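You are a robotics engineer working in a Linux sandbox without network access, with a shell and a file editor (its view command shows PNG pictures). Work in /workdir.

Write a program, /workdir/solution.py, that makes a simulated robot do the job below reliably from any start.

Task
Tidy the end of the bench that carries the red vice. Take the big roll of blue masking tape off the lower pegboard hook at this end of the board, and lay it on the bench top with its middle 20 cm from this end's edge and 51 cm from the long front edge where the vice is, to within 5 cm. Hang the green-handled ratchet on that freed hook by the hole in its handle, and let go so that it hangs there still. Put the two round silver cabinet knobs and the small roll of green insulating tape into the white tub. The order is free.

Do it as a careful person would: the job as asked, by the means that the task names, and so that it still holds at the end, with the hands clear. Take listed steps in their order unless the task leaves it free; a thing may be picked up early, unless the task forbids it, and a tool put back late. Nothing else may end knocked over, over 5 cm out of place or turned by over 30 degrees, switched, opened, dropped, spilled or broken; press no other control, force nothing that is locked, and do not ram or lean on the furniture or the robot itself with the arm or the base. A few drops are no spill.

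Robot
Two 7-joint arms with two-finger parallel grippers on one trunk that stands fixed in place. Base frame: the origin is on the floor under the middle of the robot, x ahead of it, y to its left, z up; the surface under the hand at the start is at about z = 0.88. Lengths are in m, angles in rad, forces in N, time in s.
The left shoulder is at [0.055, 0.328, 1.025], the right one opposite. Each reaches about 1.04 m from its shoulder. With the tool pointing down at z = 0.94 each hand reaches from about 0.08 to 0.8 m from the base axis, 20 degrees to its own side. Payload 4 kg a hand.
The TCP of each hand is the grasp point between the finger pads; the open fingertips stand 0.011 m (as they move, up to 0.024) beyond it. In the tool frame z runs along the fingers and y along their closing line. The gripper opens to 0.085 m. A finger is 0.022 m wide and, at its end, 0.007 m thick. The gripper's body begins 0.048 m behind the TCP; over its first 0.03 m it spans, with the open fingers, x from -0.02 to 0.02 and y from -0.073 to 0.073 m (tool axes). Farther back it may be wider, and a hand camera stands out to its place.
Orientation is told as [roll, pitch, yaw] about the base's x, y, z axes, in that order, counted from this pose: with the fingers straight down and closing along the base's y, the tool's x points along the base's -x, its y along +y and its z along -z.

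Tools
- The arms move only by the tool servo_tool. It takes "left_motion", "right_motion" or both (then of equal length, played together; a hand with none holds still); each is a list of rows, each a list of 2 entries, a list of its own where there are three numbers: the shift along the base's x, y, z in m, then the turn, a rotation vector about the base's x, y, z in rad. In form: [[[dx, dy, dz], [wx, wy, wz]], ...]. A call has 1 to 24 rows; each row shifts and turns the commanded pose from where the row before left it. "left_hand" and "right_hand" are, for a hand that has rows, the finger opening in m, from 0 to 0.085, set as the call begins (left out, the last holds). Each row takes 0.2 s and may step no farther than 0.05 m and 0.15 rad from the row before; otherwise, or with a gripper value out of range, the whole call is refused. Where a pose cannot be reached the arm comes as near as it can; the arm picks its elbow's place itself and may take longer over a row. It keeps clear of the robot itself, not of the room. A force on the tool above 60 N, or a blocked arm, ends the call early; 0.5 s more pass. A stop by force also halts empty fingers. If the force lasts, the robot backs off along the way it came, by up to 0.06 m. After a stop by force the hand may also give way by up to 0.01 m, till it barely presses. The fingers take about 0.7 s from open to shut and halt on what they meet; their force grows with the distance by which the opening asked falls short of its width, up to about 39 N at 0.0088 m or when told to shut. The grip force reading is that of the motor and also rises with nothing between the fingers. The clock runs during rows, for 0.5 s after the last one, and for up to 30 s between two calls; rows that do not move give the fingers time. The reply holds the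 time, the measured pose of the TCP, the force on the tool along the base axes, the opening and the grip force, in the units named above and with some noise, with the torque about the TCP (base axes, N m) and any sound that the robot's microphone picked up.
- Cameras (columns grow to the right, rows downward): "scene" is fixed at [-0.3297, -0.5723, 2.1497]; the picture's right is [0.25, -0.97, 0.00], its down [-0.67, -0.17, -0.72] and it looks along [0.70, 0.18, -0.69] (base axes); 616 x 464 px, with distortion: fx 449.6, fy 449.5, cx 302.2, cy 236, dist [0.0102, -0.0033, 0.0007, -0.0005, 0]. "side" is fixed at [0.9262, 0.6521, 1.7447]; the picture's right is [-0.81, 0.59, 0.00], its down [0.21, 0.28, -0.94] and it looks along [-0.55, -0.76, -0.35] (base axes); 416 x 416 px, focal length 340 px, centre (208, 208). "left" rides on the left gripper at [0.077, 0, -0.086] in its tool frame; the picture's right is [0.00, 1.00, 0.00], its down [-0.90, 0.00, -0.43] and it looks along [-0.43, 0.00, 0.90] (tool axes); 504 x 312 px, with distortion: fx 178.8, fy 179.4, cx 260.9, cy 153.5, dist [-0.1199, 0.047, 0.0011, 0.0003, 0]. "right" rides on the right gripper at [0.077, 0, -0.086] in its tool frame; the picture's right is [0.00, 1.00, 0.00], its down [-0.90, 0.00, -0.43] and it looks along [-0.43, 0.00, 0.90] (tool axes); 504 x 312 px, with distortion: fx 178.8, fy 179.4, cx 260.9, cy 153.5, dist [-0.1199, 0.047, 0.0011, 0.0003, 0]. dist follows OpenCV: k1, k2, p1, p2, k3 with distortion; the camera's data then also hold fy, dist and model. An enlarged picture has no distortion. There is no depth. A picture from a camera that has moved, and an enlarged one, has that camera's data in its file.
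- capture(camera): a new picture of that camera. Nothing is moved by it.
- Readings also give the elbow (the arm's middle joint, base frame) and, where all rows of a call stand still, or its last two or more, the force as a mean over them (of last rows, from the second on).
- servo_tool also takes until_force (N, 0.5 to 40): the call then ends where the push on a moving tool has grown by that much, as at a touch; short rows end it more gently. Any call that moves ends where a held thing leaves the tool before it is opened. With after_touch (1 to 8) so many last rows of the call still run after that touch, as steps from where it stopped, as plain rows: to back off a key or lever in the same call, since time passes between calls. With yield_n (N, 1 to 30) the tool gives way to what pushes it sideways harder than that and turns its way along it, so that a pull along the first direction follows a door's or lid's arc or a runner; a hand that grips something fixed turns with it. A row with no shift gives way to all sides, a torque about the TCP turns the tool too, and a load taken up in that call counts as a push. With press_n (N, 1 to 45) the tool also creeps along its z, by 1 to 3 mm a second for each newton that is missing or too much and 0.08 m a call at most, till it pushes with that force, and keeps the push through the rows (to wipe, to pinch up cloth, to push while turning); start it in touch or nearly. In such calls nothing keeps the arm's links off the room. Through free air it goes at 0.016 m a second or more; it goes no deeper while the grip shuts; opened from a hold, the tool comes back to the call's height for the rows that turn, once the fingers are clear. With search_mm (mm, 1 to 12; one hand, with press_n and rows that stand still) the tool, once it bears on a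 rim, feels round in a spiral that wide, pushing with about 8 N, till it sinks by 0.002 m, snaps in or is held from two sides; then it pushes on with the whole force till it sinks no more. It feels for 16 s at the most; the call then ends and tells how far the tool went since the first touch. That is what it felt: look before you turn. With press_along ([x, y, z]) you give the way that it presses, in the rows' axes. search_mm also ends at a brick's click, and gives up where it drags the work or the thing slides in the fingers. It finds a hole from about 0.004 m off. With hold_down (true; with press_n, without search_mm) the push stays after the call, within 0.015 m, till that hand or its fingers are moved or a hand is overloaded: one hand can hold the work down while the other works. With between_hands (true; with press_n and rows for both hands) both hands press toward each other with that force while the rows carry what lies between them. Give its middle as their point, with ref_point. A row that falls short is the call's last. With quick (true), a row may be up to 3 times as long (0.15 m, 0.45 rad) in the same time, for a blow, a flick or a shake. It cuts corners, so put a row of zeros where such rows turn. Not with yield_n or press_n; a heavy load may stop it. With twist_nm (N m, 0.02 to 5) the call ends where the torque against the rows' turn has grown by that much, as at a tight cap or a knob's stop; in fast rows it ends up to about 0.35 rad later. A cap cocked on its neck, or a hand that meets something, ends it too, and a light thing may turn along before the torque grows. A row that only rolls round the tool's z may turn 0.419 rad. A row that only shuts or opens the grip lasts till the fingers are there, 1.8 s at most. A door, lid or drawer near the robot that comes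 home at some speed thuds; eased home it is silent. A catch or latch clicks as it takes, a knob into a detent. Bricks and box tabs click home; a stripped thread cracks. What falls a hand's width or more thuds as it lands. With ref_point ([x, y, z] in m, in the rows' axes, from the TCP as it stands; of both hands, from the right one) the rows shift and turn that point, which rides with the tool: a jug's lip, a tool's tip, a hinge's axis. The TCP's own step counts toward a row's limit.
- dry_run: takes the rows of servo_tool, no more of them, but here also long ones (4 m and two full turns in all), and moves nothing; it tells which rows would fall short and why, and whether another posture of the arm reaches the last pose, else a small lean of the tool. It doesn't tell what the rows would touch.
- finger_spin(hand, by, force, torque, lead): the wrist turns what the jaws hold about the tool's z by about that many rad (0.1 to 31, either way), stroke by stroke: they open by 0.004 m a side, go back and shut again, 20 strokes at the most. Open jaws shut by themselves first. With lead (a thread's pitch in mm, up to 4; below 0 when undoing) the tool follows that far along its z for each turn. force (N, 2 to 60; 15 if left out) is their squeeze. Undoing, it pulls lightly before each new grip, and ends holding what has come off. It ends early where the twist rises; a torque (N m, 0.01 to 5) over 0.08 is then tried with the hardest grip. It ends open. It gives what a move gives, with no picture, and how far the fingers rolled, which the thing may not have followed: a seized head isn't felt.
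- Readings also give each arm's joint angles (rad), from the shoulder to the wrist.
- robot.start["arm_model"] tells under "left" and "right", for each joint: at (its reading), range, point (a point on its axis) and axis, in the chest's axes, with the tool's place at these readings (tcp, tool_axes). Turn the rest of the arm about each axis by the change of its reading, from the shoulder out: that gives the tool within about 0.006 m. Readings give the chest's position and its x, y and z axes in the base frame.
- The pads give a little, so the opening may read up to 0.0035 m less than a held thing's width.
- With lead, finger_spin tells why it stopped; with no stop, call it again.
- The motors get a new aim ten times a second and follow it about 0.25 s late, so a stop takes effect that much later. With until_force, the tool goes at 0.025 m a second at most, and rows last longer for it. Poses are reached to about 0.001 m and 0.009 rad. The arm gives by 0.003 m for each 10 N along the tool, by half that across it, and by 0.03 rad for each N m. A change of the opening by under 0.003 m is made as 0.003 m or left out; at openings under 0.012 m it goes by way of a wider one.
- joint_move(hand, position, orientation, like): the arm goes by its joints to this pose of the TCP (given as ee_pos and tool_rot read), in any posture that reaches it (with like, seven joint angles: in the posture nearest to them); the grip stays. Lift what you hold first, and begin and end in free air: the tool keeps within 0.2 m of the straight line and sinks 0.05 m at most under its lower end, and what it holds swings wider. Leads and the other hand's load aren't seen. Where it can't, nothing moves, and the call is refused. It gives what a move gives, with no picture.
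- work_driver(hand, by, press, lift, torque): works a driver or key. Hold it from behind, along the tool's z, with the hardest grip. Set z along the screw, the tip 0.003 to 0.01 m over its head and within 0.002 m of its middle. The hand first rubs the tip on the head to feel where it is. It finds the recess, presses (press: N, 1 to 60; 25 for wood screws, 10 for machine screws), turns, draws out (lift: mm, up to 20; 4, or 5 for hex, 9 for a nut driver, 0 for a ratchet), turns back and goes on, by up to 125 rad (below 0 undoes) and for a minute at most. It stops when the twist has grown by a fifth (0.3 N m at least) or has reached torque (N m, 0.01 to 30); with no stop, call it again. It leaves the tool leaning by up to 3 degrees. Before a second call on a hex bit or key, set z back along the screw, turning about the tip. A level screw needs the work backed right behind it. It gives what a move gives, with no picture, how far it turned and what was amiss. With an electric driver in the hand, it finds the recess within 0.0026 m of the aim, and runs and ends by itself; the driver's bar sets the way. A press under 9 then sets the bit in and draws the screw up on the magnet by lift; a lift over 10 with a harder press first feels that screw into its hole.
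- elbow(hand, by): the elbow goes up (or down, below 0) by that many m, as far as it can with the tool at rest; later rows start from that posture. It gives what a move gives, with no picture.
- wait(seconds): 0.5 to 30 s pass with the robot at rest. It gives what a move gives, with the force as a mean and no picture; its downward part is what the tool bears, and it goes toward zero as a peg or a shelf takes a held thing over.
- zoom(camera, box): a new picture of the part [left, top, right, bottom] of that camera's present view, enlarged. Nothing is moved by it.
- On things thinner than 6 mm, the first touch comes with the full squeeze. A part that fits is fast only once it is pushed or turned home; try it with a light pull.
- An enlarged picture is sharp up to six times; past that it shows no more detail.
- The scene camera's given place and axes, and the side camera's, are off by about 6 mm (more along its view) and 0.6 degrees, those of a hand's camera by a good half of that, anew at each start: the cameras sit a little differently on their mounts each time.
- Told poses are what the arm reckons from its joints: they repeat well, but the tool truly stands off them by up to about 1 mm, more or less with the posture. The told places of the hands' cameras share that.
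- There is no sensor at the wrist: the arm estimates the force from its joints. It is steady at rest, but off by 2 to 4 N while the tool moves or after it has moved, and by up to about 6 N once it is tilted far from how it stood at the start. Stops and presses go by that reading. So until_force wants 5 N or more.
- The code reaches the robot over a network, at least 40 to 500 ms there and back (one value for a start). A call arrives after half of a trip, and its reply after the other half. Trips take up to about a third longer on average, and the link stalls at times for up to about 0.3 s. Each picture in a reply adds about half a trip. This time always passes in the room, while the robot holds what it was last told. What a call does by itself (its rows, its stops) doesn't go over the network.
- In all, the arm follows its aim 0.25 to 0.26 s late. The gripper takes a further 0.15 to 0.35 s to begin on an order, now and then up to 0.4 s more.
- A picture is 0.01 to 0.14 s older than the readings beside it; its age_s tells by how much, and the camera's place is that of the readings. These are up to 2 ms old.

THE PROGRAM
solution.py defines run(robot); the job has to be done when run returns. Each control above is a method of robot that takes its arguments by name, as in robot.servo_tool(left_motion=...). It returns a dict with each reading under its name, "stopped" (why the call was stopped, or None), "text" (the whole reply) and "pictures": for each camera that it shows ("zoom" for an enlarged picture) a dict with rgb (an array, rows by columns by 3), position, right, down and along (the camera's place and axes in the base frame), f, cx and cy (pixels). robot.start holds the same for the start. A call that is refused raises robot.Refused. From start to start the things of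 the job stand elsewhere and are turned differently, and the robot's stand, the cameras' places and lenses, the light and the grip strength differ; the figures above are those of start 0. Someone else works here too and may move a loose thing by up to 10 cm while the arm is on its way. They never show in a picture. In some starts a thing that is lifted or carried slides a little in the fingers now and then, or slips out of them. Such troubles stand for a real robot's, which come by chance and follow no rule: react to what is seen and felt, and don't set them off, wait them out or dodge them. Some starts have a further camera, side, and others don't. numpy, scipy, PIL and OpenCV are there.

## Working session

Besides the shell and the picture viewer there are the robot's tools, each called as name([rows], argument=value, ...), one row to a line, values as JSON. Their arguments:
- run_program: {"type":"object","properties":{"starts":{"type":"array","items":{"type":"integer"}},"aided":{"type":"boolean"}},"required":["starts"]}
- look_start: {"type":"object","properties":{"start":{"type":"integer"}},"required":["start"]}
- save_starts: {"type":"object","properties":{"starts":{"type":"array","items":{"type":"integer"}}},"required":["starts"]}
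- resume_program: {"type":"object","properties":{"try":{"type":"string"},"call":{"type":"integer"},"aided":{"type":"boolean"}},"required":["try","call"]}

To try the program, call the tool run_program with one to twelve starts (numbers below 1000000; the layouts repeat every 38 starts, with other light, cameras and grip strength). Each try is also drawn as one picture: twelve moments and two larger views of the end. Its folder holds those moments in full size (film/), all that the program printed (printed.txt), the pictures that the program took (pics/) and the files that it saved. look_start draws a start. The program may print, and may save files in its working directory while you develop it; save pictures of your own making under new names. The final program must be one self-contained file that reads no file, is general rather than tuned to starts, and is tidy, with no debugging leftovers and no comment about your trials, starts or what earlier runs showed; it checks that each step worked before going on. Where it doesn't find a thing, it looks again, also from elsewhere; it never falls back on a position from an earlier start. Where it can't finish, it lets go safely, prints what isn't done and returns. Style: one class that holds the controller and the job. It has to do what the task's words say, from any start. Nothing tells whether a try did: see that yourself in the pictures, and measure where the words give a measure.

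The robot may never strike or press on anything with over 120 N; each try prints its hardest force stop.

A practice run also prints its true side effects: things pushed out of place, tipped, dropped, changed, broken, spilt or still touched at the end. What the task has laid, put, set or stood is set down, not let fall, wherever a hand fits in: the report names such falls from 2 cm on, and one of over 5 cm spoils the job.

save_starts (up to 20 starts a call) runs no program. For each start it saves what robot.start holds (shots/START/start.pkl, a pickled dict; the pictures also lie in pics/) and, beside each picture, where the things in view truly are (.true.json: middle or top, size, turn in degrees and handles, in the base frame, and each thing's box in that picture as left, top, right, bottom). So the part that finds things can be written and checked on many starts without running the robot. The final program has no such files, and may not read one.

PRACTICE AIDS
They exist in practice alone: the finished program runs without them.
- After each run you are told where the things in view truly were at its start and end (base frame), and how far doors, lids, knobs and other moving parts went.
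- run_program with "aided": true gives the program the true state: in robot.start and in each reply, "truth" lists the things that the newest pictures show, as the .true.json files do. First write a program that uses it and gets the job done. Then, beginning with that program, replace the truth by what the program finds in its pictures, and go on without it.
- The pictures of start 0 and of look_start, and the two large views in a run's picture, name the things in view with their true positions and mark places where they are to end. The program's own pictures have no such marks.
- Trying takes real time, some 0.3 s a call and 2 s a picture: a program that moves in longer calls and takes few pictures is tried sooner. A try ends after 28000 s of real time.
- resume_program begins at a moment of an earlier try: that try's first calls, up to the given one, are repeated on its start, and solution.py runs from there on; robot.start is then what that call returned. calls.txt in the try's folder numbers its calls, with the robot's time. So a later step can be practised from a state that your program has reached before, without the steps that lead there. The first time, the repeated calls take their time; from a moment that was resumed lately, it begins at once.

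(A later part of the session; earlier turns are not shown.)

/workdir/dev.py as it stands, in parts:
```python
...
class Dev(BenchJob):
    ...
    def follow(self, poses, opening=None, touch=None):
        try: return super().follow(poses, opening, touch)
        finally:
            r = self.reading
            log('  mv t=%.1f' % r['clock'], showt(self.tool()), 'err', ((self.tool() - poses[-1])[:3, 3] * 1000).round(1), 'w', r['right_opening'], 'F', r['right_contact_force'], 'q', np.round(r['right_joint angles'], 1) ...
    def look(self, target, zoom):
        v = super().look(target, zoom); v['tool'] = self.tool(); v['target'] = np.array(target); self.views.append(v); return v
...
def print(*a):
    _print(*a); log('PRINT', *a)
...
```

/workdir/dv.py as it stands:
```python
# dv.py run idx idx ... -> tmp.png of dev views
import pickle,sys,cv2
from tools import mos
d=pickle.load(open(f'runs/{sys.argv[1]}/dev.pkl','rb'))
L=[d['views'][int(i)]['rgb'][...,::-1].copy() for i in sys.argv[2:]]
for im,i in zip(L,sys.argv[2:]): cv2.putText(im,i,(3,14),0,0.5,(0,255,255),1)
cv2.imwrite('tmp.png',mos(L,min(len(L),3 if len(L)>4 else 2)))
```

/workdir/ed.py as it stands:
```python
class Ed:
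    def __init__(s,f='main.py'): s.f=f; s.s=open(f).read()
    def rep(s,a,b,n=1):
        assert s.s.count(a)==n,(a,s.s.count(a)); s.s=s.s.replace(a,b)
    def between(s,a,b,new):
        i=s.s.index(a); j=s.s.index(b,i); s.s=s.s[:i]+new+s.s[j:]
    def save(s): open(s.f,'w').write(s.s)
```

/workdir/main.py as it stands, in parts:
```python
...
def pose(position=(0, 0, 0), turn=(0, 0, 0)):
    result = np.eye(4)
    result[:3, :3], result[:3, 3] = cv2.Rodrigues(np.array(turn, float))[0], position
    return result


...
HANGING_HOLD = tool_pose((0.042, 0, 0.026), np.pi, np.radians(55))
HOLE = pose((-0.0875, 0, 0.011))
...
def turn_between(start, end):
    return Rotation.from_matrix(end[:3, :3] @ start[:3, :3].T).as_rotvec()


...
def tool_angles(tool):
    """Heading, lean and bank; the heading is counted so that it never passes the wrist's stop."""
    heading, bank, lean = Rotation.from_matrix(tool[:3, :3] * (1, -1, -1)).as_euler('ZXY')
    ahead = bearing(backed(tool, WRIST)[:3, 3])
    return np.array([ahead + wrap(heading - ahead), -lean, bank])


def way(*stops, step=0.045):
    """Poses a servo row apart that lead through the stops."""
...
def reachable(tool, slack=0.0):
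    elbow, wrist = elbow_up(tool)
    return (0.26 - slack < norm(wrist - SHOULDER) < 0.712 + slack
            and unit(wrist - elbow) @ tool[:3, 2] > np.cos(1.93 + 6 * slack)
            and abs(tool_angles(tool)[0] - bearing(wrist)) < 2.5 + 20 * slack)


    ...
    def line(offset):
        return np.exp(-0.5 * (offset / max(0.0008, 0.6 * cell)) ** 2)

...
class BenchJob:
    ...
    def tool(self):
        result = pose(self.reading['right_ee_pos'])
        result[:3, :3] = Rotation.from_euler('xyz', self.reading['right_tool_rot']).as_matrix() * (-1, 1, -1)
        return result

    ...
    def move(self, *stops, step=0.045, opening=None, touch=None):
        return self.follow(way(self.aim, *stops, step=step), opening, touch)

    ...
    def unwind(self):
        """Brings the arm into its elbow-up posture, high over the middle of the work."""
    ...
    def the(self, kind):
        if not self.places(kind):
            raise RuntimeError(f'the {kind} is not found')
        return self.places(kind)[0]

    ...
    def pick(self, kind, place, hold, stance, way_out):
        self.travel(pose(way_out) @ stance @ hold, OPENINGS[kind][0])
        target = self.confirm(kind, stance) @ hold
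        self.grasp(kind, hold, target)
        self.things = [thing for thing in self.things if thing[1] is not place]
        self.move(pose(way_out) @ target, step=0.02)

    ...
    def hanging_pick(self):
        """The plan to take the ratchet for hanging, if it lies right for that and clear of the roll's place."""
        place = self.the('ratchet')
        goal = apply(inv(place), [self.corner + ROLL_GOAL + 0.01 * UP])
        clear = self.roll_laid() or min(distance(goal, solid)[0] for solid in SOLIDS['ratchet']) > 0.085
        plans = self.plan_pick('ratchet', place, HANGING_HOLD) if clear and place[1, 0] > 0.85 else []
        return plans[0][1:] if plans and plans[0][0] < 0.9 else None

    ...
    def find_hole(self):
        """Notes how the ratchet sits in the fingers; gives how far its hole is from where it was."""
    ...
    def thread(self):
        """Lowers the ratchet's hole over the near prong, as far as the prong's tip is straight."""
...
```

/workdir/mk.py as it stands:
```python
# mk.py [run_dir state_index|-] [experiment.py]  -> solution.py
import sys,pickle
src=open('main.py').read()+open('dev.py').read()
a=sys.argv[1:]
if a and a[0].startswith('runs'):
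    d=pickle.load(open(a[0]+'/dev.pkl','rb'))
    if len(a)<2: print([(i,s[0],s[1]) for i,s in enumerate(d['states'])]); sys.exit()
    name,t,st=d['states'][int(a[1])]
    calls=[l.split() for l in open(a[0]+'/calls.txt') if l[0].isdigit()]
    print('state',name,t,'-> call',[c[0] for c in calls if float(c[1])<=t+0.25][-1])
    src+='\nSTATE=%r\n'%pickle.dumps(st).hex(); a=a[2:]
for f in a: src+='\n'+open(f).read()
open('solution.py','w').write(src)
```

```bash
cd /workdir && python3 - <<'EOF'
from ed import Ed
e=Ed()
e.between("PRONG_STROKES =","# Finger openings","""PRONG_STROKES = [[(0.0087, -0.017, 0), (0.0087, -0.0008, 0), (0.0112, 0, 0), (0.0136, -0.0008, 0),
                  (0.0136, -0.017, 0)]]
HANDLE_STROKES = [[(0, 0.01, 0.009), (0.0041, 0.01, 0.0086), (0.0077, 0.0097, 0.0076), (0.0107, 0.009, 0.0061),
                   (0.0128, 0.008, 0.0043), (0.014, 0.0065, 0.0024), (0.0145, 0.003, 0), (0.0145, -0.01, 0)]]

""")
e.rep("/ 0.0008)) * (side, 1)","/ 0.0008)) * (side, 1, 1)")
e.rep("""        starts, ends = (np.pad(np.vstack([line[part] for line in lines]), ((0, 0), (0, 1)))
                        for part in (np.s_[:-1], np.s_[1:]))
""","""        starts, ends = np.vstack([line[:-1] for line in lines]), np.vstack([line[1:] for line in lines])
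""")
e.rep("the strokes in its xy plane, and their mirror images,","its strokes, and their mirror images,")
e.rep("""            if stopped and touch is None:
                raise RuntimeError(f'the arm was stopped: {stopped}')
            if stopped:
                return True
            if short:
                raise RuntimeError('the arm fell short of its aim')
""","""            if (stopped or short) and touch is None:
                raise RuntimeError(f'the arm was stopped: {stopped}' if stopped else 'the arm fell short')
            if stopped or short:
                return True
""")
e.save()
EOF
cat > e.py <<'EOF'
def EXPERIMENT(j):
    j.reading=j.robot.wait(seconds=0.5); j.aim=j.tool()
    plan=j.hanging_pick(); j.unwind(); j.pick('ratchet', j.the('ratchet'), HANGING_HOLD, *plan); j.thread()
    for cam in ('side','scene','left'):
        th=j.robot.capture(camera=cam)['truth']; th=th['things'] if isinstance(th,dict) else th
        print(cam,[t for t in th if t['name']=='ratchet'])
    j.reading=j.robot.wait(seconds=0.5)
EOF
python3 mk.py runs/028_start1 15 e.py
```

```text
state hang_ratchet  214.4 -> call 84
```

resume_program(try="runs/028_start1", call=84, aided=true)

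```text
start 1: the program ran to its end; ended at 258 s after 34 calls; force stops 0; side effects: ratchet is still touched; picture: runs/034_start1/film.png
truly, at the start (base frame, m): masking tape middle [0.402, -0.794, 1.591], turned -11.0 degrees; ratchet middle [0.396, -0.448, 0.896], turned 44.0 degrees; bottom right pegboard hook top [0.402, -0.761, 1.629], turned 180.0 degrees; insulating tape middle [0.438, -0.289, 0.889], turned -11.0 degrees; weighing tub inside top [0.643, -0.212, 0.883], turned -114.0 degrees; cabinet knob middle [0.345, -0.33, 0.892], turned -28.0 degrees; cabinet knob middle [0.451, -0.172, 0.892], turned -45.0 degrees; vice jaw middle [0.34, -0.097, 0.958], slid to 0.0 (shut 0.0, open 0.064); weighing tub middle [0.643, -0.212, 0.905], turned -114.0 degrees; vice screw handle middle [0.316, -0.007, 0.93], turned to 0.0 degrees (shut 0.0, open 3840.0); bench grinder wheels middle [0.77, -0.43, 1.005], turned to 0.0 degrees (shut 0.0, open 180.0)
truly, at the end (base frame, m): 
truly, parts that move: vice jaw slides from 0 (shut) to 64 (open) mm: 0 at the start, 0 to 0 on the way, 0 at the end; vice screw handle turns from 0 (shut) to 3840 (open) degrees: 0 at the start, 0 to 0 on the way, 0 at the end; bench grinder wheels turns from 0 (shut) to 180 (open) degrees: 0 at the start, 0 to 0 on the way, 0 at the end
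side []
scene []
left []
```

```bash
cd /workdir && grep -v '^  mv' runs/034_start1/log.txt | cut -c1-250 | head -40; tail -5 runs/034_start1/calls.txt
```

```text
STEP pick ratchet t 219.6
SPOT ratchet view 0 score 1.09 (0.5060 -0.5910 0.8800) yaw 90.7 shift [-1. -3.]
STEP thread  t 231.9
TRACE prong view 3 1.87 (0.4024 -0.7258 1.6476) shift [-0.6  0.2  0.6]
TRACE cap view 4 2.33 (0.3971 -0.6634 1.6247) shift [ 0.6 -2.3  4.1]
TRACE cap view 5 2.47 (0.3881 -0.6747 1.6734) shift [0.1 1.9 0.7]
TRACE cap view 6 2.41 (0.3910 -0.7191 1.6646) shift [ 1.8 -2.4 -1.1]
TRACE cap view 7 2.29 (0.3891 -0.7235 1.6492) shift [-1.7  1.5  0.5]
TRACE cap view 8 2.18 (0.3898 -0.7278 1.6390) shift [-1.5  1.5  0.6]
CAUGHT True
TRACE cap view 9 2.38 (0.3909 -0.7317 1.6361) shift [-0.6 -0.2  0. ]
PRINT side []
PRINT scene []
PRINT left []
STEP end t 258.4
114 256.0 s zoom
115 256.7 s capture
116 256.9 s capture
117 257.1 s capture
118 258.4 s wait
```

```bash
cd /workdir && cat > e.py <<'EOF'
def EXPERIMENT(j):
    j.reading=j.robot.wait(seconds=0.5); j.aim=j.tool()
    hold=j.held[1]
    bend=(j.tip@pose((0,-0.017,0)))[:3,3]
    def at(slope,swing):
        s=np.radians(slope); ax=np.array([0,np.cos(s),np.sin(s)]); x=np.array([0,np.sin(s),-np.cos(s)])
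        C=bend-0.0017*x+ax*(slope-35)*0.0003
        F=np.eye(4); F[:3,0]=x; F[:3,2]=ax; F[:3,1]=np.cross(ax,x); F[:3,3]=C
        return F@pose(turn=(0,0,np.radians(swing)))@inv(HOLE)@hold
    def rep(tag):
        j.reading=j.robot.wait(seconds=0.7); r=j.reading
        try: j.find_hole()
        except RuntimeError: print('nohole')
        R=j.tool()@inv(j.held[1]); h=(R@HOLE)[:3,3]
        print(tag,'F',r['right_contact_force'],'T',r['right_torque'],'err',((j.tool()-j.aim)[:3,3]*1000).round(1),'hole-bend',((h-bend)*1000).round(1),'slope %.1f'%np.degrees(np.arcsin(R[2,2])),'w',r['right_opening'])
        return norm(r['right_contact_force'])
    rep('start')
    print([ (sw,reachable(at(50,sw)),reachable(at(30,sw))) for sw in (-15,-5,5,15,25,35)])
    for slope in (49,45,42,39,36,33,30,27):
        j.move(at(slope,5),step=0.01); f=rep('%d'%slope)
        if f>28: break
        j.move(*[at(slope,s) for _ in range(3) for s in (15,28,15,5,-5,5)],step=0.02); rep('   wiggled')
EOF
python3 mk.py runs/034_start1 2 e.py
```

```text
state end 258.4 -> call 118
```

resume_program(try="runs/034_start1", call=118)

```text
start 1: the program ran to its end; ended at 314 s after 29 calls; force stops 0; side effects: ratchet is still touched; picture: runs/035_start1/film.png
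truly, at the start (base frame, m): masking tape middle [0.402, -0.794, 1.591], turned -11.0 degrees; ratchet middle [0.396, -0.448, 0.896], turned 44.0 degrees; bottom right pegboard hook top [0.402, -0.761, 1.629], turned 180.0 degrees; insulating tape middle [0.438, -0.289, 0.889], turned -11.0 degrees; weighing tub inside top [0.643, -0.212, 0.883], turned -114.0 degrees; cabinet knob middle [0.345, -0.33, 0.892], turned -28.0 degrees; cabinet knob middle [0.451, -0.172, 0.892], turned -45.0 degrees; vice jaw middle [0.34, -0.097, 0.958], slid to 0.0 (shut 0.0, open 0.064); weighing tub middle [0.643, -0.212, 0.905], turned -114.0 degrees; vice screw handle middle [0.316, -0.007, 0.93], turned to 0.0 degrees (shut 0.0, open 3840.0); bench grinder wheels middle [0.77, -0.43, 1.005], turned to 0.0 degrees (shut 0.0, open 180.0)
truly, at the end (base frame, m): 
truly, parts that move: vice jaw slides from 0 (shut) to 64 (open) mm: 0 at the start, 0 to 0 on the way, 0 at the end; vice screw handle turns from 0 (shut) to 3840 (open) degrees: 0 at the start, 0 to 0 on the way, 0 at the end; bench grinder wheels turns from 0 (shut) to 180 (open) degrees: 0 at the start, 0 to 0 on the way, 0 at the end
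start F [1.0, 2.4, -3.2] T [-0.34, -0.04, -0.27] err [0. 0. 0.] hole-bend [-0.1  1.4  4. ] slope 53.0 w 0.0151
[(-15, np.True_, np.True_), (-5, np.True_, np.True_), (5, np.True_, np.True_), (15, np.True_, np.True_), (25, np.True_, np.True_), (35, np.True_, np.True_)]
49 F [-1.6, 0.4, -3.0] T [-0.37, -0.02, -0.08] err [-0.2 -0.3  0.1] hole-bend [0.2 0.9 4.3] slope 49.1 w 0.0151
   wiggled F [1.0, 1.4, -3.9] T [-0.29, -0.12, -0.32] err [-0.2 -0.2 -0.5] hole-bend [0.2 0.8 2.8] slope 49.5 w 0.0151
45 F [-0.2, 1.2, -3.1] T [-0.61, -0.13, -0.29] err [-0.3 -0.4 -0.4] hole-bend [-0.  -0.3  1.9] slope 45.6 w 0.0151
   wiggled F [0.9, 1.0, -4.4] T [-0.56, -0.06, -0.28] err [-0.3 -0.3 -0.5] hole-bend [-0.1 -0.5  1.9] slope 45.7 w 0.0151
42 F [0.0, 5.0, 1.3] T [-0.48, -0.05, -0.07] err [-0.2  1.9  1.5] hole-bend [0.2 0.9 0.9] slope 43.7 w 0.0151
   wiggled F [3.1, 2.7, 1.2] T [-0.45, -0.03, -0.22] err [1.3 2.2 1.3] hole-bend [-0.2  0.2  1.4] slope 43.8 w 0.0151
39 F [2.1, 14.6, 5.4] T [-0.78, -0.27, -0.28] err [1.1 7.  5.6] hole-bend [-0.1  0.5  1.2] slope 43.5 w 0.0151
Traceback (most recent call last):
  File "solution.py", line 1184, in run
    try: (EXPERIMENT or Dev.work)(job)
         ~~~~~~~~~~~~~~~~~~~~~~~~^^^^^
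  File "solution.py", line 1211, in EXPERIMENT
    j.move(*[at(slope,s) for _ in range(3) for s in (15,28,15,5,-5,5)],step=0.02); rep('   wiggled')
    ~~~~~~^^^^^^^^^^^^^^^^^^^^^^^^^^^^^^^^^^^^^^^^^^^^^^^^^^^^^^^^^^^^^^^^^^^^^^^
  File "solution.py", line 345, in move
    return self.follow(way(self.aim, *stops, step=step), opening, touch)
           ~~~~~~~~~~~^^^^^^^^^^^^^^^^^^^^^^^^^^^^^^^^^^^^^^^^^^^^^^^^^^
  File "solution.py", line 1131, in follow
    try: return super().follow(poses, opening, touch)
                ~~~~~~~~~~~~~~^^^^^^^^^^^^^^^^^^^^^^^
  File "solution.py", line 339, in follow
    raise RuntimeError(f'the arm was stopped: {stopped}' if stopped else 'the arm fell short')
RuntimeError: the arm fell short
```

```bash
cd /workdir && grep  '^  mv' runs/035_start1/log.txt | cut -c1-200 | tail -8; tail -5 runs/035_start1/calls.txt; python3 dv.py 035_start1 0 4 6 7
```

```text
  mv t=262.7 (0.3792 -0.6208 1.5604) hlb [-86.0, 95.0, -3.0] err [-0.5 -0.4 -0. ] w 0.0151 F [-1.5, 0.8, -3.4] q [0.2, -0.0, 0.2, 1.3, 1.7, 1.5, -1.2] el 1.45  
  mv t=274.5 (0.3798 -0.6203 1.5604) hlb [-87.0, 95.0, -3.0] err [ 0.1  0.1 -0. ] w 0.0151 F [0.2, 1.5, -4.2] q [0.2, -0.0, 0.1, 1.3, 1.7, 1.5, -1.2] el 1.45  
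  mv t=277.5 (0.3791 -0.6269 1.5515) hlb [-87.0, 99.0, -3.0] err [-0.6 -0.4 -0.4] w 0.0151 F [0.5, 2.1, -3.5] q [0.2, -0.0, 0.2, 1.4, 1.7, 1.5, -1.3] el 1.45  
  mv t=289.2 (0.3796 -0.6266 1.5518) hlb [-87.0, 99.0, -3.0] err [-0.1 -0.1 -0.1] w 0.0151 F [0.5, 0.1, -4.3] q [0.1, -0.0, 0.1, 1.4, 1.7, 1.5, -1.3] el 1.44  
  mv t=292.1 (0.3796 -0.6296 1.5474) hlb [-87.0, 102.0, -3.0] err [-0.1  1.9  1.5] w 0.0151 F [0.3, 5.2, 1.2] q [0.1, -0.0, 0.1, 1.5, 1.8, 1.5, -1.4] el 1.45  
  mv t=303.9 (0.3810 -0.6293 1.5473) hlb [-87.0, 102.0, -3.0] err [1.3 2.2 1.4] w 0.0151 F [2.2, 3.6, 1.3] q [0.1, -0.0, 0.1, 1.5, 1.8, 1.5, -1.4] el 1.44  
  mv t=306.8 (0.3810 -0.6298 1.5458) hlb [-87.0, 106.0, -3.0] err [1.3 7.1 5.7] w 0.0151 F [2.4, 14.7, 5.6] q [0.1, -0.0, 0.1, 1.6, 1.8, 1.5, -1.5] el 1.45  
  mv t=314.4 (0.3510 -0.6398 1.5497) hlb [-90.0, 106.0, -2.0] err [-28.7  -2.9   9.6] w 0.0193 F [-28.7, 8.1, 5.9] q [0.1, -0.1, 0.1, 1.6, 1.8, 1.5, -1.5] el 1.45  clock: 314.4
143 305.5 s zoom
144 306.8 s servo_tool
145 308.2 s wait
146 308.4 s zoom
147 314.4 s servo_tool
```

View /workdir/tmp.png

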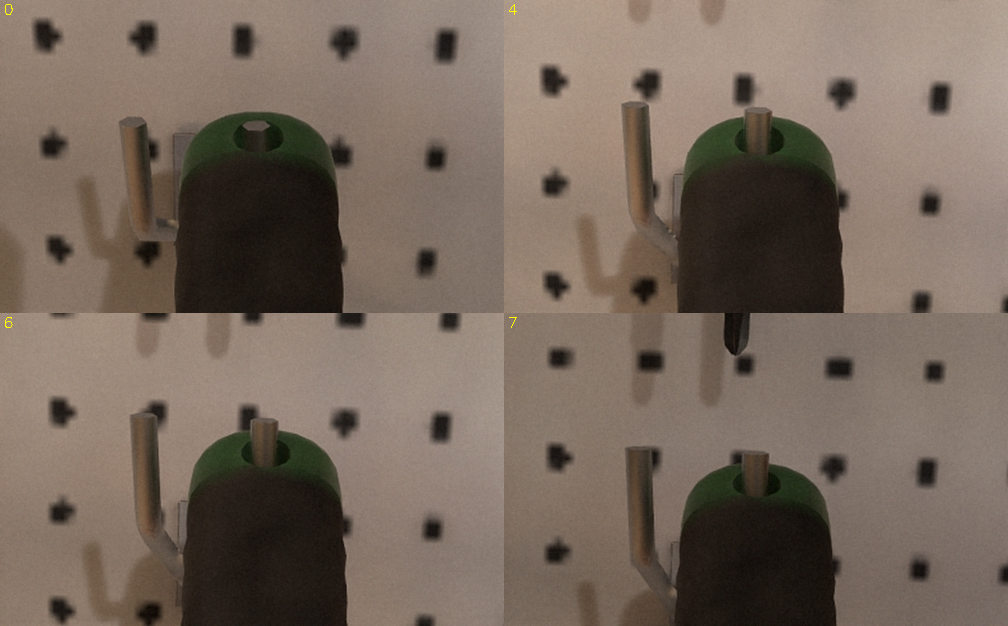

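```bash
cd /workdir && cat > e.py <<'EOF'
def EXPERIMENT(j):
    j.reading=j.robot.wait(seconds=0.5); j.aim=j.tool()
    bend=(j.tip@pose((0,-0.017,0)))[:3,3]; top=j.tip[:3,3]
    pin=pose((0,0,0.016)); state={}
    def rep(tag):
        j.reading=j.robot.wait(seconds=0.7); r=j.reading
        try: j.find_hole()
        except RuntimeError: print('nohole')
        R=j.tool()@inv(j.held[1]); h=(R@HOLE)[:3,3]; P=(j.tool()@pin)[:3,3]; F=np.array(r['right_contact_force'])-(0,1.5,-3.8)
        print(tag,'v',len(j.views)-1,'Fax %.1f Fperp %.1f'%(F@R[:3,0],F@R[:3,2]),'u %.1f'%((h-top)@R[:3,2]*1000),'ax %.1f'%((h-top)@R[:3,0]*1000),'d %.1f'%(norm(h-P)*1000),'slope %.1f'%np.degrees(np.arcsin(R[2,2])),'lean %.0f'%np.degrees(tool_angles(j.tool())[1]))
        return F@R[:3,2],F@R[:3,0]
    def at(slope,hold):
        s=np.radians(slope); ax=np.array([0,np.cos(s),np.sin(s)]); x=np.array([0,np.sin(s),-np.cos(s)])
        C=bend-0.0017*x+ax*(slope-35)*0.0003
        F=np.eye(4); F[:3,0]=x; F[:3,2]=ax; F[:3,1]=np.cross(ax,x); F[:3,3]=C
        return F@pose(turn=(0,0,np.radians(5)))@inv(HOLE)@hold
    hold=j.held[1]; rep('start')
    j.move(at(46,hold),step=0.01); rep('46')
    for k in range(9):
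        R=j.tool()@inv(j.held[1]); P=(j.aim@pin)[:3,3]; y=R[:3,1]; A=j.aim
        def rot(a,c,T): return pose(c)@pose(turn=a*y)@pose(-c)@T
        sgn=-np.sign(np.cross(y,-R[:3,0])@R[:3,2])
        j.follow([pose(R[:3,0]*0.002*np.sin(i*np.pi/4))@rot(sgn*np.radians(2.5)*i/24,P,A) for i in range(1,25)])
        rep('  pushed')
        R=j.tool()@inv(j.held[1]); h=(R@HOLE)[:3,3]
        for _ in range(4):
            j.move(rot(-sgn*np.radians(1.5),h,j.aim)); f,fa=rep('tilted')
            if f>2.5:
                j.move(rot(sgn*np.radians(1.5),h,j.aim)); break
        if np.degrees(np.arcsin(R[2,2]))<28: break
EOF
python3 mk.py runs/034_start1 2 e.py
```

```text
state end 258.4 -> call 118
```

resume_program(try="runs/034_start1", call=118)

```text
start 1: the program ran to its end; ended at 372 s after 76 calls; force stops 0; side effects: ratchet is still touched; picture: runs/036_start1/film.png
truly, at the start (base frame, m): masking tape middle [0.402, -0.794, 1.591], turned -11.0 degrees; ratchet middle [0.396, -0.448, 0.896], turned 44.0 degrees; bottom right pegboard hook top [0.402, -0.761, 1.629], turned 180.0 degrees; insulating tape middle [0.438, -0.289, 0.889], turned -11.0 degrees; weighing tub inside top [0.643, -0.212, 0.883], turned -114.0 degrees; cabinet knob middle [0.345, -0.33, 0.892], turned -28.0 degrees; cabinet knob middle [0.451, -0.172, 0.892], turned -45.0 degrees; vice jaw middle [0.34, -0.097, 0.958], slid to 0.0 (shut 0.0, open 0.064); weighing tub middle [0.643, -0.212, 0.905], turned -114.0 degrees; vice screw handle middle [0.316, -0.007, 0.93], turned to 0.0 degrees (shut 0.0, open 3840.0); bench grinder wheels middle [0.77, -0.43, 1.005], turned to 0.0 degrees (shut 0.0, open 180.0)
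truly, at the end (base frame, m): 
truly, parts that move: vice jaw slides from 0 (shut) to 64 (open) mm: 0 at the start, 0 to 0 on the way, 0 at the end; vice screw handle turns from 0 (shut) to 3840 (open) degrees: 0 at the start, 0 to 0 on the way, 0 at the end; bench grinder wheels turns from 0 (shut) to 180 (open) degrees: 0 at the start, 0 to 0 on the way, 0 at the end
start v 0 Fax 0.3 Fperp 1.0 u -12.6 ax 2.3 d 121.1 slope 53.1 lean 91
46 v 1 Fax -1.6 Fperp 6.1 u -13.3 ax 2.9 d 121.7 slope 47.6 lean 98
  pushed v 2 Fax 0.1 Fperp 5.5 u -13.2 ax 3.0 d 121.6 slope 47.5 lean 96
tilted v 3 Fax -1.6 Fperp 10.5 u -13.1 ax 3.0 d 121.8 slope 47.4 lean 98
  pushed v 4 Fax -2.9 Fperp 5.8 u -13.5 ax 1.9 d 122.3 slope 47.5 lean 94
tilted v 5 Fax -2.5 Fperp 11.6 u -13.2 ax 3.7 d 120.8 slope 47.2 lean 96
  pushed v 6 Fax -3.4 Fperp 4.3 u -13.0 ax 3.5 d 120.6 slope 47.0 lean 92
tilted v 7 Fax -3.1 Fperp 11.3 u -12.7 ax 4.5 d 119.9 slope 46.8 lean 93
  pushed v 8 Fax -2.8 Fperp 4.3 u -13.0 ax 4.1 d 120.0 slope 46.8 lean 89
tilted v 9 Fax -4.4 Fperp 10.0 u -13.3 ax 4.2 d 120.1 slope 46.9 lean 90
  pushed v 10 Fax -5.1 Fperp 3.1 u -13.5 ax 3.9 d 120.4 slope 46.8 lean 86
tilted v 11 Fax -5.1 Fperp 11.1 u -13.3 ax 4.0 d 120.2 slope 46.6 lean 88
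  pushed v 12 Fax -4.5 Fperp -0.3 u -14.6 ax 4.3 d 120.4 slope 46.3 lean 84
tilted v 13 Fax -5.9 Fperp -1.8 u -15.2 ax 5.1 d 119.6 slope 45.0 lean 85
tilted v 14 Fax -4.4 Fperp 1.2 u -15.3 ax 5.1 d 119.9 slope 43.9 lean 87
tilted v 15 Fax -4.1 Fperp 7.1 u -15.6 ax 4.8 d 120.5 slope 43.9 lean 89
  pushed v 16 Fax -6.0 Fperp 2.9 u -14.7 ax 5.4 d 119.8 slope 43.6 lean 85
tilted v 17 Fax -6.1 Fperp 8.2 u -15.4 ax 4.8 d 120.6 slope 43.9 lean 86
  pushed v 18 Fax -6.9 Fperp 1.9 u -15.4 ax 5.0 d 120.0 slope 44.0 lean 82
tilted v 19 Fax -9.5 Fperp 9.2 u -15.2 ax 5.6 d 119.4 slope 43.8 lean 84
  pushed v 20 Fax -8.2 Fperp 3.7 u -14.7 ax 5.6 d 119.6 slope 43.6 lean 80
tilted v 21 Fax -7.8 Fperp 11.2 u -15.3 ax 5.4 d 119.9 slope 43.8 lean 81
```

```bash
cd /workdir && cat > e.py <<'EOF'
def EXPERIMENT(j):
    j.reading=j.robot.wait(seconds=0.5); j.aim=j.tool()
    top=j.tip[:3,3]; corner=(j.tip@pose((0,-0.019,0)))[:3,3]
    pin=pose((-0.006,0,0.016)); y=(j.tool()@inv(j.held[1]))[:3,1]
    def axes():
        x=(j.tool()@inv(j.held[1]))[:3,0]; return x,np.cross(x,y)
    def rep(tag,look=True):
        j.reading=j.robot.wait(seconds=0.5); r=j.reading
        if look:
            try: j.find_hole()
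            except RuntimeError: print('nohole')
        R=j.tool()@inv(j.held[1]); h=(R@HOLE)[:3,3]; P=(j.tool()@pin)[:3,3]; F=np.array(r['right_contact_force'])-(0,1.5,-3.8)
        if look: print(tag,'v',len(j.views)-1,'Fax %.1f Fperp %.1f'%(F@R[:3,0],F@R[:3,2]),'hz %.1f'%((h-top)[2]*1000),'r %.1f'%(norm(corner-P)*1000),'slope %.1f'%np.degrees(np.arccos((h-P)[2]/norm(h-P))),'lean %.0f'%np.degrees(tool_angles(j.tool())[1]))
        return F@R[:3,2],F@R[:3,0]
    def rot(a,c,T): return pose(c)@pose(turn=np.radians(a)*y)@pose(-c)@T   # a>0: head down
    x,z=axes(); assert np.cross(y,x)@z<0
    rep('start')
    j.move(rot(2,corner,j.aim))
    for k in range(10):
        x,z=axes(); f,fa=rep('',False); j.move(pose(x*np.clip(fa+1,-6,6)*0.00025)@j.aim)
        P=(j.aim@pin)[:3,3]; A=j.aim
        j.follow([pose(x*0.002*np.sin(i*np.pi/4))@rot(-2.5*i/24,P,A) for i in range(1,25)])
        rep('pushed')
        P=(j.aim@pin)[:3,3]; A=j.aim
        j.follow([pose((rot(0.4*i,corner,A)@pin)[:3,3]-P)@A for i in range(1,25)],touch=5)
        f,fa=rep('   tilted')
        x,z=axes()
        if np.degrees(np.arcsin(z[2]))<26: break
        j.aim=j.tool(); j.move(rot(-1.2,corner,j.aim))
EOF
python3 mk.py runs/034_start1 2 e.py
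```

```text
state end 258.4 -> call 118
```

resume_program(try="runs/034_start1", call=118)

```text
start 1: the program ran to its end; ended at 396 s after 89 calls; force stops 0; side effects: ratchet is still touched; picture: runs/037_start1/film.png
truly, at the start (base frame, m): masking tape middle [0.402, -0.794, 1.591], turned -11.0 degrees; ratchet middle [0.396, -0.448, 0.896], turned 44.0 degrees; bottom right pegboard hook top [0.402, -0.761, 1.629], turned 180.0 degrees; insulating tape middle [0.438, -0.289, 0.889], turned -11.0 degrees; weighing tub inside top [0.643, -0.212, 0.883], turned -114.0 degrees; cabinet knob middle [0.345, -0.33, 0.892], turned -28.0 degrees; cabinet knob middle [0.451, -0.172, 0.892], turned -45.0 degrees; vice jaw middle [0.34, -0.097, 0.958], slid to 0.0 (shut 0.0, open 0.064); weighing tub middle [0.643, -0.212, 0.905], turned -114.0 degrees; vice screw handle middle [0.316, -0.007, 0.93], turned to 0.0 degrees (shut 0.0, open 3840.0); bench grinder wheels middle [0.77, -0.43, 1.005], turned to 0.0 degrees (shut 0.0, open 180.0)
truly, at the end (base frame, m): 
truly, parts that move: vice jaw slides from 0 (shut) to 64 (open) mm: 0 at the start, 0 to 0 on the way, 0 at the end; vice screw handle turns from 0 (shut) to 3840 (open) degrees: 0 at the start, 0 to 0 on the way, 0 at the end; bench grinder wheels turns from 0 (shut) to 180 (open) degrees: 0 at the start, 0 to 0 on the way, 0 at the end
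start v 0 Fax 0.4 Fperp 0.7 hz -11.5 r 122.9 slope 53.7 lean 91
pushed v 1 Fax 0.8 Fperp -0.4 hz -12.5 r 122.2 slope 52.5 lean 91
   tilted v 2 Fax -0.5 Fperp 2.1 hz -13.6 r 122.0 slope 45.1 lean 90
pushed v 3 Fax -1.4 Fperp 0.7 hz -14.0 r 122.1 slope 45.9 lean 87
   tilted v 4 Fax -1.5 Fperp 1.5 hz -14.2 r 122.1 slope 45.3 lean 87
pushed v 5 Fax -3.8 Fperp 0.5 hz -14.1 r 121.8 slope 45.8 lean 84
   tilted v 6 Fax -2.4 Fperp 0.2 hz -14.4 r 121.8 slope 45.4 lean 83
pushed v 7 Fax -3.2 Fperp -0.8 hz -14.1 r 121.9 slope 46.1 lean 80
   tilted v 8 Fax -2.2 Fperp 1.9 hz -14.6 r 122.0 slope 45.9 lean 80
pushed v 9 Fax -3.1 Fperp -1.0 hz -14.3 r 121.7 slope 46.7 lean 76
   tilted v 10 Fax -2.2 Fperp 2.8 hz -14.4 r 121.7 slope 46.0 lean 76
pushed v 11 Fax -1.8 Fperp 0.2 hz -14.4 r 121.8 slope 47.0 lean 73
   tilted v 12 Fax -4.9 Fperp 1.5 hz -14.5 r 121.6 slope 46.1 lean 73
pushed v 13 Fax -3.8 Fperp -0.6 hz -14.3 r 121.5 slope 47.3 lean 69
   tilted v 14 Fax -2.4 Fperp 1.7 hz -14.4 r 121.5 slope 46.3 lean 69
pushed v 15 Fax -0.7 Fperp -0.6 hz -14.7 r 121.3 slope 47.5 lean 65
nohole
   tilted v 16 Fax -1.7 Fperp 0.4 hz -15.9 r 121.3 slope 47.3 lean 65
nohole
pushed v 17 Fax -9.1 Fperp 0.5 hz -17.0 r 121.1 slope 48.3 lean 65
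nohole
   tilted v 18 Fax -2.8 Fperp 1.2 hz -17.0 r 121.1 slope 48.3 lean 65
Traceback (most recent call last):
  File "solution.py", line 1184, in run
    try: (EXPERIMENT or Dev.work)(job)
         ~~~~~~~~~~~~~~~~~~~~~~~~^^^^^
  File "solution.py", line 1211, in EXPERIMENT
    j.follow([pose(x*0.002*np.sin(i*np.pi/4))@rot(-2.5*i/24,P,A) for i in range(1,25)])
    ~~~~~~~~^^^^^^^^^^^^^^^^^^^^^^^^^^^^^^^^^^^^^^^^^^^^^^^^^^^^^^^^^^^^^^^^^^^^^^^^^^^
  File "solution.py", line 1131, in follow
    try: return super().follow(poses, opening, touch)
                ~~~~~~~~~~~~~~^^^^^^^^^^^^^^^^^^^^^^^
  File "solution.py", line 339, in follow
    raise RuntimeError(f'the arm was stopped: {stopped}' if stopped else 'the arm fell short')
RuntimeError: the arm fell short
```

```bash
cd /workdir && python3 dv.py 037_start1 1 2 3 5 9 13 15 16 18
```

```text
(no output)
```

View /workdir/tmp.png

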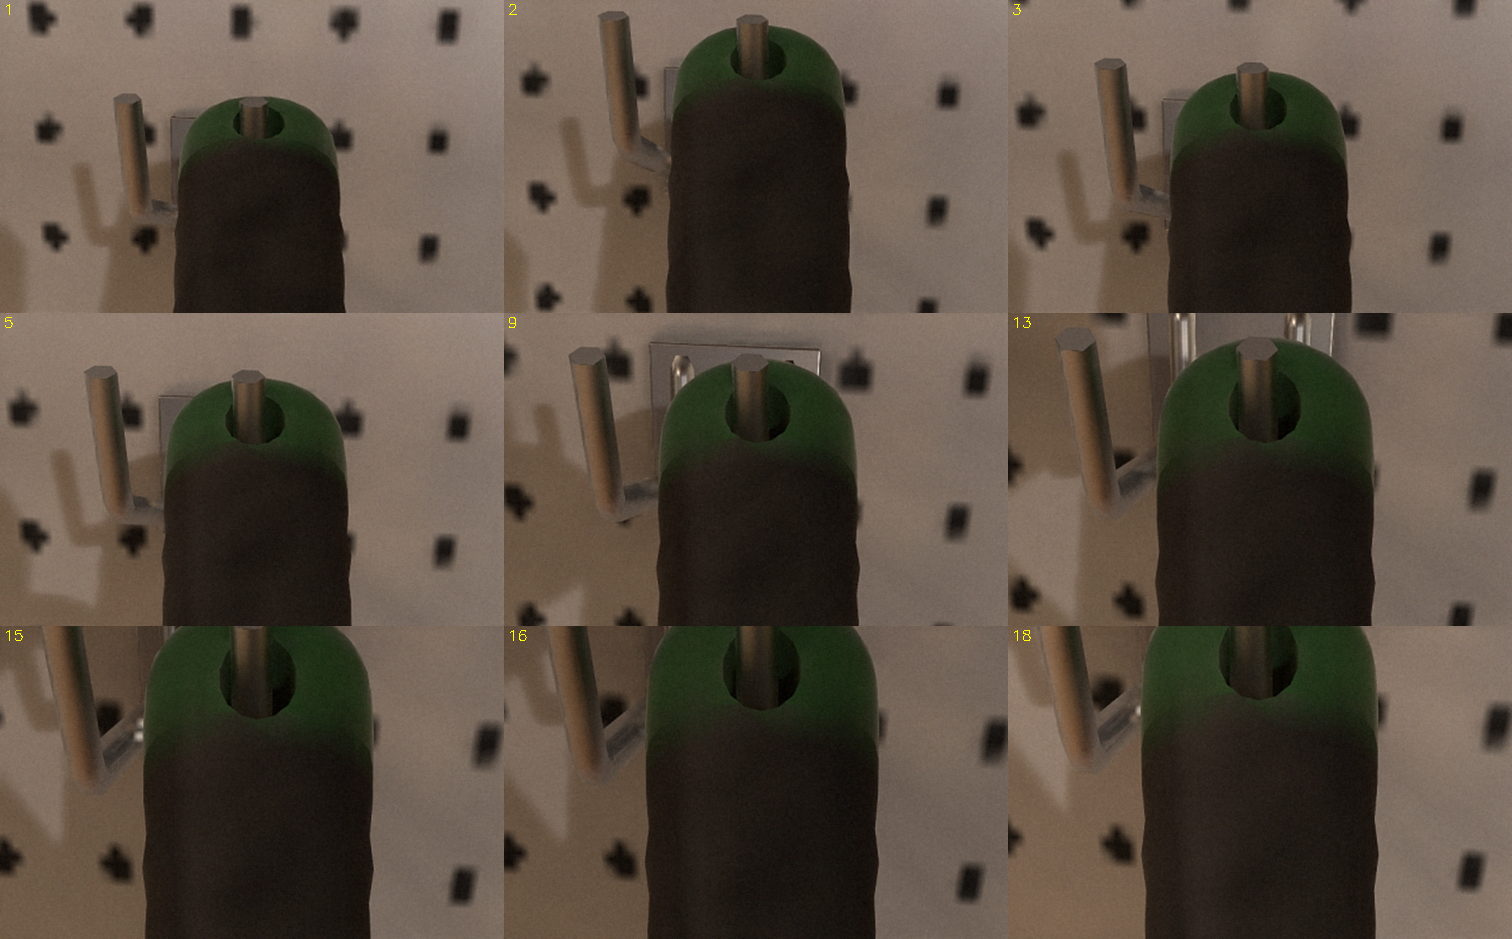

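```bash
cd /workdir && cat > e.py <<'EOF'
def EXPERIMENT(j):
    j.reading=j.robot.wait(seconds=0.5); j.aim=j.tool()
    top=j.tip[:3,3]; corner=(j.tip@pose((0,-0.0195,0)))[:3,3]
    def at(slope,swing,ahead=0.0):
        s=np.radians(slope); ax=np.array([0,np.cos(s),np.sin(s)]); x=np.array([0,np.sin(s),-np.cos(s)])
        C=corner-0.0015*x+ax*((slope-35)*0.00038-ahead)
        F=np.eye(4); F[:3,0]=x; F[:3,2]=ax; F[:3,1]=np.cross(ax,x); F[:3,3]=C
        return F@pose(turn=(0,0,np.radians(swing)))@inv(HOLE)@hold
    def rep(tag,look=True):
        j.reading=j.robot.wait(seconds=0.5); r=j.reading
        try: j.find_hole()
        except RuntimeError: print('nohole')
        R=j.tool()@inv(j.held[1]); h=(R@HOLE)[:3,3]; F=np.array(r['right_contact_force'])-(0,1.5,-3.8)
        print(tag,'v',len(j.views)-1,'F',(F@R[:3,:3]).round(1),'T',(np.array(r['right_torque'])@R[:3,:3]).round(2),'h',((h-top)*1000).round(1),'slope %.1f'%np.degrees(np.arctan2(R[2,2],R[1,2])),'side %.1f'%np.degrees(R[0,2]),'w',r['right_opening'])
        return F@R[:3,2]
    hold=j.held[1]; rep('start'); last=5
    for sw in (0,12,23,34,45):
        if not reachable(at(45,sw),0.01): print(sw,'unreachable')
        j.move(at(51,last),at(51,sw),step=0.02); last=sw
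        for sl in range(47,24,-2):
            j.move(at(sl,sw,0.001),step=0.01)
            j.reading=j.robot.wait(seconds=0.5); R=j.tool()@inv(hold)
            if (np.array(j.reading['right_contact_force'])-(0,1.5,-3.8))@R[:3,2]>4.5: break
        rep('sw %d sl %d'%(sw,sl))
        if sl<30: break
EOF
python3 mk.py runs/034_start1 2 e.py
```

```text
state end 258.4 -> call 118
```

resume_program(try="runs/034_start1", call=118)

```text
start 1: the program ran to its end; ended at 318 s after 57 calls; force stops 0; side effects: ratchet is still touched; picture: runs/038_start1/film.png
truly, at the start (base frame, m): masking tape middle [0.402, -0.794, 1.591], turned -11.0 degrees; ratchet middle [0.396, -0.448, 0.896], turned 44.0 degrees; bottom right pegboard hook top [0.402, -0.761, 1.629], turned 180.0 degrees; insulating tape middle [0.438, -0.289, 0.889], turned -11.0 degrees; weighing tub inside top [0.643, -0.212, 0.883], turned -114.0 degrees; cabinet knob middle [0.345, -0.33, 0.892], turned -28.0 degrees; cabinet knob middle [0.451, -0.172, 0.892], turned -45.0 degrees; vice jaw middle [0.34, -0.097, 0.958], slid to 0.0 (shut 0.0, open 0.064); weighing tub middle [0.643, -0.212, 0.905], turned -114.0 degrees; vice screw handle middle [0.316, -0.007, 0.93], turned to 0.0 degrees (shut 0.0, open 3840.0); bench grinder wheels middle [0.77, -0.43, 1.005], turned to 0.0 degrees (shut 0.0, open 180.0)
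truly, at the end (base frame, m): 
truly, parts that move: vice jaw slides from 0 (shut) to 64 (open) mm: 0 at the start, 0 to 0 on the way, 0 at the end; vice screw handle turns from 0 (shut) to 3840 (open) degrees: 0 at the start, 0 to 0 on the way, 0 at the end; bench grinder wheels turns from 0 (shut) to 180 (open) degrees: 0 at the start, 0 to 0 on the way, 0 at the end
start v 0 F [ 0.4 -0.7  0.7] T [ 0.13  0.36 -0.19] h [  0.1  -5.7 -11.5] slope 53.1 side -1.0 w 0.0151
sw 0 sl 43 v 1 F [-5.3 -0.2  5.9] T [ 0.31  0.55 -0.1 ] h [ -0.   -6.7 -14.3] slope 43.8 side -0.4 w 0.0151
sw 12 sl 41 v 2 F [-4.1 -0.4  7.8] T [ 0.28  0.7  -0.25] h [ -0.3  -6.6 -14.3] slope 42.5 side -0.1 w 0.0151
sw 23 sl 39 v 3 F [-2.5 -0.3  7.6] T [ 0.11  0.35 -0.19] h [  0.1  -7.4 -14.7] slope 40.2 side -0.1 w 0.0151
sw 34 sl 41 v 4 F [-3.9 -1.3  5.2] T [ 0.22  0.29 -0.46] h [ -0.1  -6.6 -14.2] slope 41.8 side -0.2 w 0.0151
sw 45 sl 43 v 5 F [-6.  -1.2  4.5] T [ 0.39 -0.06 -0.46] h [  1.6  -8.2 -13.5] slope 43.3 side -0.3 w 0.0151
```

```bash
cd /workdir && cat > e.py <<'EOF'
def EXPERIMENT(j):
    j.reading=j.robot.wait(seconds=0.5); j.aim=j.tool()
    top=j.tip[:3,3]; corner=(j.tip@pose((0,-0.0195,0)))[:3,3]
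    def at(slope,swing,ahead=0.0,out=0.0):
        s=np.radians(slope); ax=np.array([0,np.cos(s),np.sin(s)]); x=np.array([0,np.sin(s),-np.cos(s)])
        C=corner+(out-0.002)*x+ax*((slope-35)*0.00038-ahead)
        F=np.eye(4); F[:3,0]=x; F[:3,2]=ax; F[:3,1]=np.cross(ax,x); F[:3,3]=C
        return F@pose(turn=(0,0,np.radians(swing)))@inv(HOLE)@hold
    def rep(tag,look=True):
        j.reading=j.robot.wait(seconds=0.5); r=j.reading
        try: j.find_hole()
        except RuntimeError: print('nohole')
        R=j.tool()@inv(j.held[1]); h=(R@HOLE)[:3,3]; F=np.array(r['right_contact_force'])-(0,1.5,-3.8)
        print(tag,'v',len(j.views)-1,'F',(F@R[:3,:3]).round(1),'h',((h-top)*1000).round(1),'slope %.1f'%np.degrees(np.arctan2(R[2,2],R[1,2])),'side %.1f'%np.degrees(R[0,2]),'sw %.1f'%np.degrees(np.arcsin(-R[0,0])),'w',r['right_opening'])
        return F@R[:3,2]
    hold=j.held[1]
    j.move(at(51,5),at(51,22.5),step=0.02)
    for sl in (43,41,40,39,38,37,36,35,34,33,31,28,24):
        j.follow([at(sl,22.5,0.001)] if sl<43 else way(j.aim,at(sl,22.5,0.001),step=0.01))
        j.follow([at(sl,22.5+4*np.sin(i*np.pi/6),0.001+0.003*np.sin(i*np.pi/24),0.0012*np.sin(i*np.pi/4)) for i in range(1,25)])
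        if rep('sl %d'%sl)>17: break
EOF
python3 mk.py runs/034_start1 2 e.py
```

```text
state end 258.4 -> call 118
```

resume_program(try="runs/034_start1", call=118)

```text
start 1: the program ran to its end; ended at 344 s after 44 calls; force stops 0; side effects: ratchet is still touched; picture: runs/039_start1/film.png
truly, at the start (base frame, m): masking tape middle [0.402, -0.794, 1.591], turned -11.0 degrees; ratchet middle [0.396, -0.448, 0.896], turned 44.0 degrees; bottom right pegboard hook top [0.402, -0.761, 1.629], turned 180.0 degrees; insulating tape middle [0.438, -0.289, 0.889], turned -11.0 degrees; weighing tub inside top [0.643, -0.212, 0.883], turned -114.0 degrees; cabinet knob middle [0.345, -0.33, 0.892], turned -28.0 degrees; cabinet knob middle [0.451, -0.172, 0.892], turned -45.0 degrees; vice jaw middle [0.34, -0.097, 0.958], slid to 0.0 (shut 0.0, open 0.064); weighing tub middle [0.643, -0.212, 0.905], turned -114.0 degrees; vice screw handle middle [0.316, -0.007, 0.93], turned to 0.0 degrees (shut 0.0, open 3840.0); bench grinder wheels middle [0.77, -0.43, 1.005], turned to 0.0 degrees (shut 0.0, open 180.0)
truly, at the end (base frame, m): 
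truly, parts that move: vice jaw slides from 0 (shut) to 64 (open) mm: 0 at the start, 0 to 0 on the way, 0 at the end; vice screw handle turns from 0 (shut) to 3840 (open) degrees: 0 at the start, 0 to 0 on the way, 0 at the end; bench grinder wheels turns from 0 (shut) to 180 (open) degrees: 0 at the start, 0 to 0 on the way, 0 at the end
sl 43 v 0 F [-2.1 -0.8 -1.8] h [  0.   -6.9 -14.2] slope 42.5 side -0.2 sw 22.6 w 0.0151
sl 41 v 1 F [ 0.9 -2.6  0.9] h [ -0.   -7.2 -14.8] slope 40.4 side -0.4 sw 22.4 w 0.0151
sl 40 v 2 F [ 1.6 -1.3  2.4] h [ -0.1  -7.1 -14.9] slope 39.6 side -0.2 sw 22.3 w 0.0151
sl 39 v 3 F [ 1.8 -1.4  3.9] h [  0.1  -7.9 -15. ] slope 39.4 side -0.2 sw 22.1 w 0.0151
sl 38 v 4 F [-1.1 -1.4  4.4] h [  0.2  -7.8 -15. ] slope 38.7 side -0.0 sw 22.3 w 0.0151
sl 37 v 5 F [-2.8 -3.3  7.8] h [  0.4  -7.5 -15.2] slope 38.1 side 0.1 sw 22.4 w 0.0151
sl 36 v 6 F [ 0.2 -2.7  9.7] h [  0.1  -7.4 -15.2] slope 37.3 side 0.2 sw 22.2 w 0.0157
sl 35 v 7 F [ 0.4 -1.6  9.7] h [  0.1  -7.4 -15.1] slope 36.5 side 0.1 sw 22.2 w 0.0157
sl 34 v 8 F [-2.4 -1.4 13.2] h [ -0.2  -6.9 -15.4] slope 35.9 side 0.3 sw 22.1 w 0.0157
sl 33 v 9 F [-4.8 -0.7 14.4] h [  0.2  -7.6 -15.3] slope 35.9 side 0.5 sw 22.4 w 0.0157
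Traceback (most recent call last):
  File "solution.py", line 1184, in run
    try: (EXPERIMENT or Dev.work)(job)
         ~~~~~~~~~~~~~~~~~~~~~~~~^^^^^
  File "solution.py", line 1208, in EXPERIMENT
    j.follow([at(sl,22.5,0.001)] if sl<43 else way(j.aim,at(sl,22.5,0.001),step=0.01))
    ~~~~~~~~^^^^^^^^^^^^^^^^^^^^^^^^^^^^^^^^^^^^^^^^^^^^^^^^^^^^^^^^^^^^^^^^^^^^^^^^^^
  File "solution.py", line 1131, in follow
    try: return super().follow(poses, opening, touch)
                ~~~~~~~~~~~~~~^^^^^^^^^^^^^^^^^^^^^^^
  File "solution.py", line 339, in follow
    raise RuntimeError(f'the arm was stopped: {stopped}' if stopped else 'the arm fell short')
RuntimeError: the arm fell short
```

```bash
cd /workdir && tail -3 runs/039_start1/calls.txt && cat > e.py <<'EOF'
def EXPERIMENT(j):
    j.reading=j.robot.wait(seconds=0.5); j.aim=j.tool()
    top=j.tip[:3,3]; corner=(j.tip@pose((0,-0.0195,0)))[:3,3]
    def raw(poses):
        part=[j.aim]+poses
        rows = [[(b - a)[:3, 3].tolist(), turn_between(a, b).tolist()] for a, b in zip(part, part[1:])]
        t=j.reading['clock']; j.reading=j.robot.servo_tool(right_motion=rows); j.aim=poses[-1]
        if j.reading['stopped'] or j.reading['clock']-t<0.2*len(poses): print('ST',j.reading['stopped'],j.reading['clock']-t); j.aim=j.tool()
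    def at(slope,swing,ahead=0.0,out=0.0):
        s=np.radians(slope); ax=np.array([0,np.cos(s),np.sin(s)]); x=np.array([0,np.sin(s),-np.cos(s)])
        C=corner+(out-0.002)*x+ax*((slope-35)*0.00038-ahead)
        F=np.eye(4); F[:3,0]=x; F[:3,2]=ax; F[:3,1]=np.cross(ax,x); F[:3,3]=C
        return F@pose(turn=(0,0,np.radians(swing)))@inv(HOLE)@hold
    def rep(tag,look=True):
        j.reading=j.robot.wait(seconds=0.5); r=j.reading
        try: j.find_hole()
        except RuntimeError: print('nohole')
        R=j.tool()@inv(j.held[1]); h=(R@HOLE)[:3,3]; F=np.array(r['right_contact_force'])-(0,1.5,-3.8)
        j.look(R[:3,3],2)
        print(tag,'v',len(j.views)-1,'F',(F@R[:3,:3]).round(1),'h',((h-top)*1000).round(1),'slope %.1f'%np.degrees(np.arctan2(R[2,2],R[1,2])),'side %.1f'%np.degrees(R[0,2]),'sw %.1f'%np.degrees(np.arcsin(-R[0,0])),'w',r['right_opening'])
        return F@R[:3,2],np.degrees(np.arctan2(R[2,2],R[1,2]))
    hold=j.held[1]
    j.move(at(51,5),at(51,22.5),step=0.02); j.move(at(42,22.5,0.001),step=0.01); f,s=rep('42'); sl=39
    for k in range(16):
        raw([at(sl,22.5,0.001)])
        raw([at(sl,22.5+7*np.sin(i*np.pi/4),0.001+0.002*np.sin(i*np.pi/24),0.0012*np.sin(i*np.pi/3)) for i in range(1,25)])
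        f,s=rep('sl %.1f'%sl)
        if s<27: break
        sl-=np.clip((16-f)*0.3,-1,2.5)
EOF
python3 mk.py runs/034_start1 2 e.py
```

```text
160 342.6 s wait
161 342.8 s zoom
162 344.1 s servo_tool
state end 258.4 -> call 118
```

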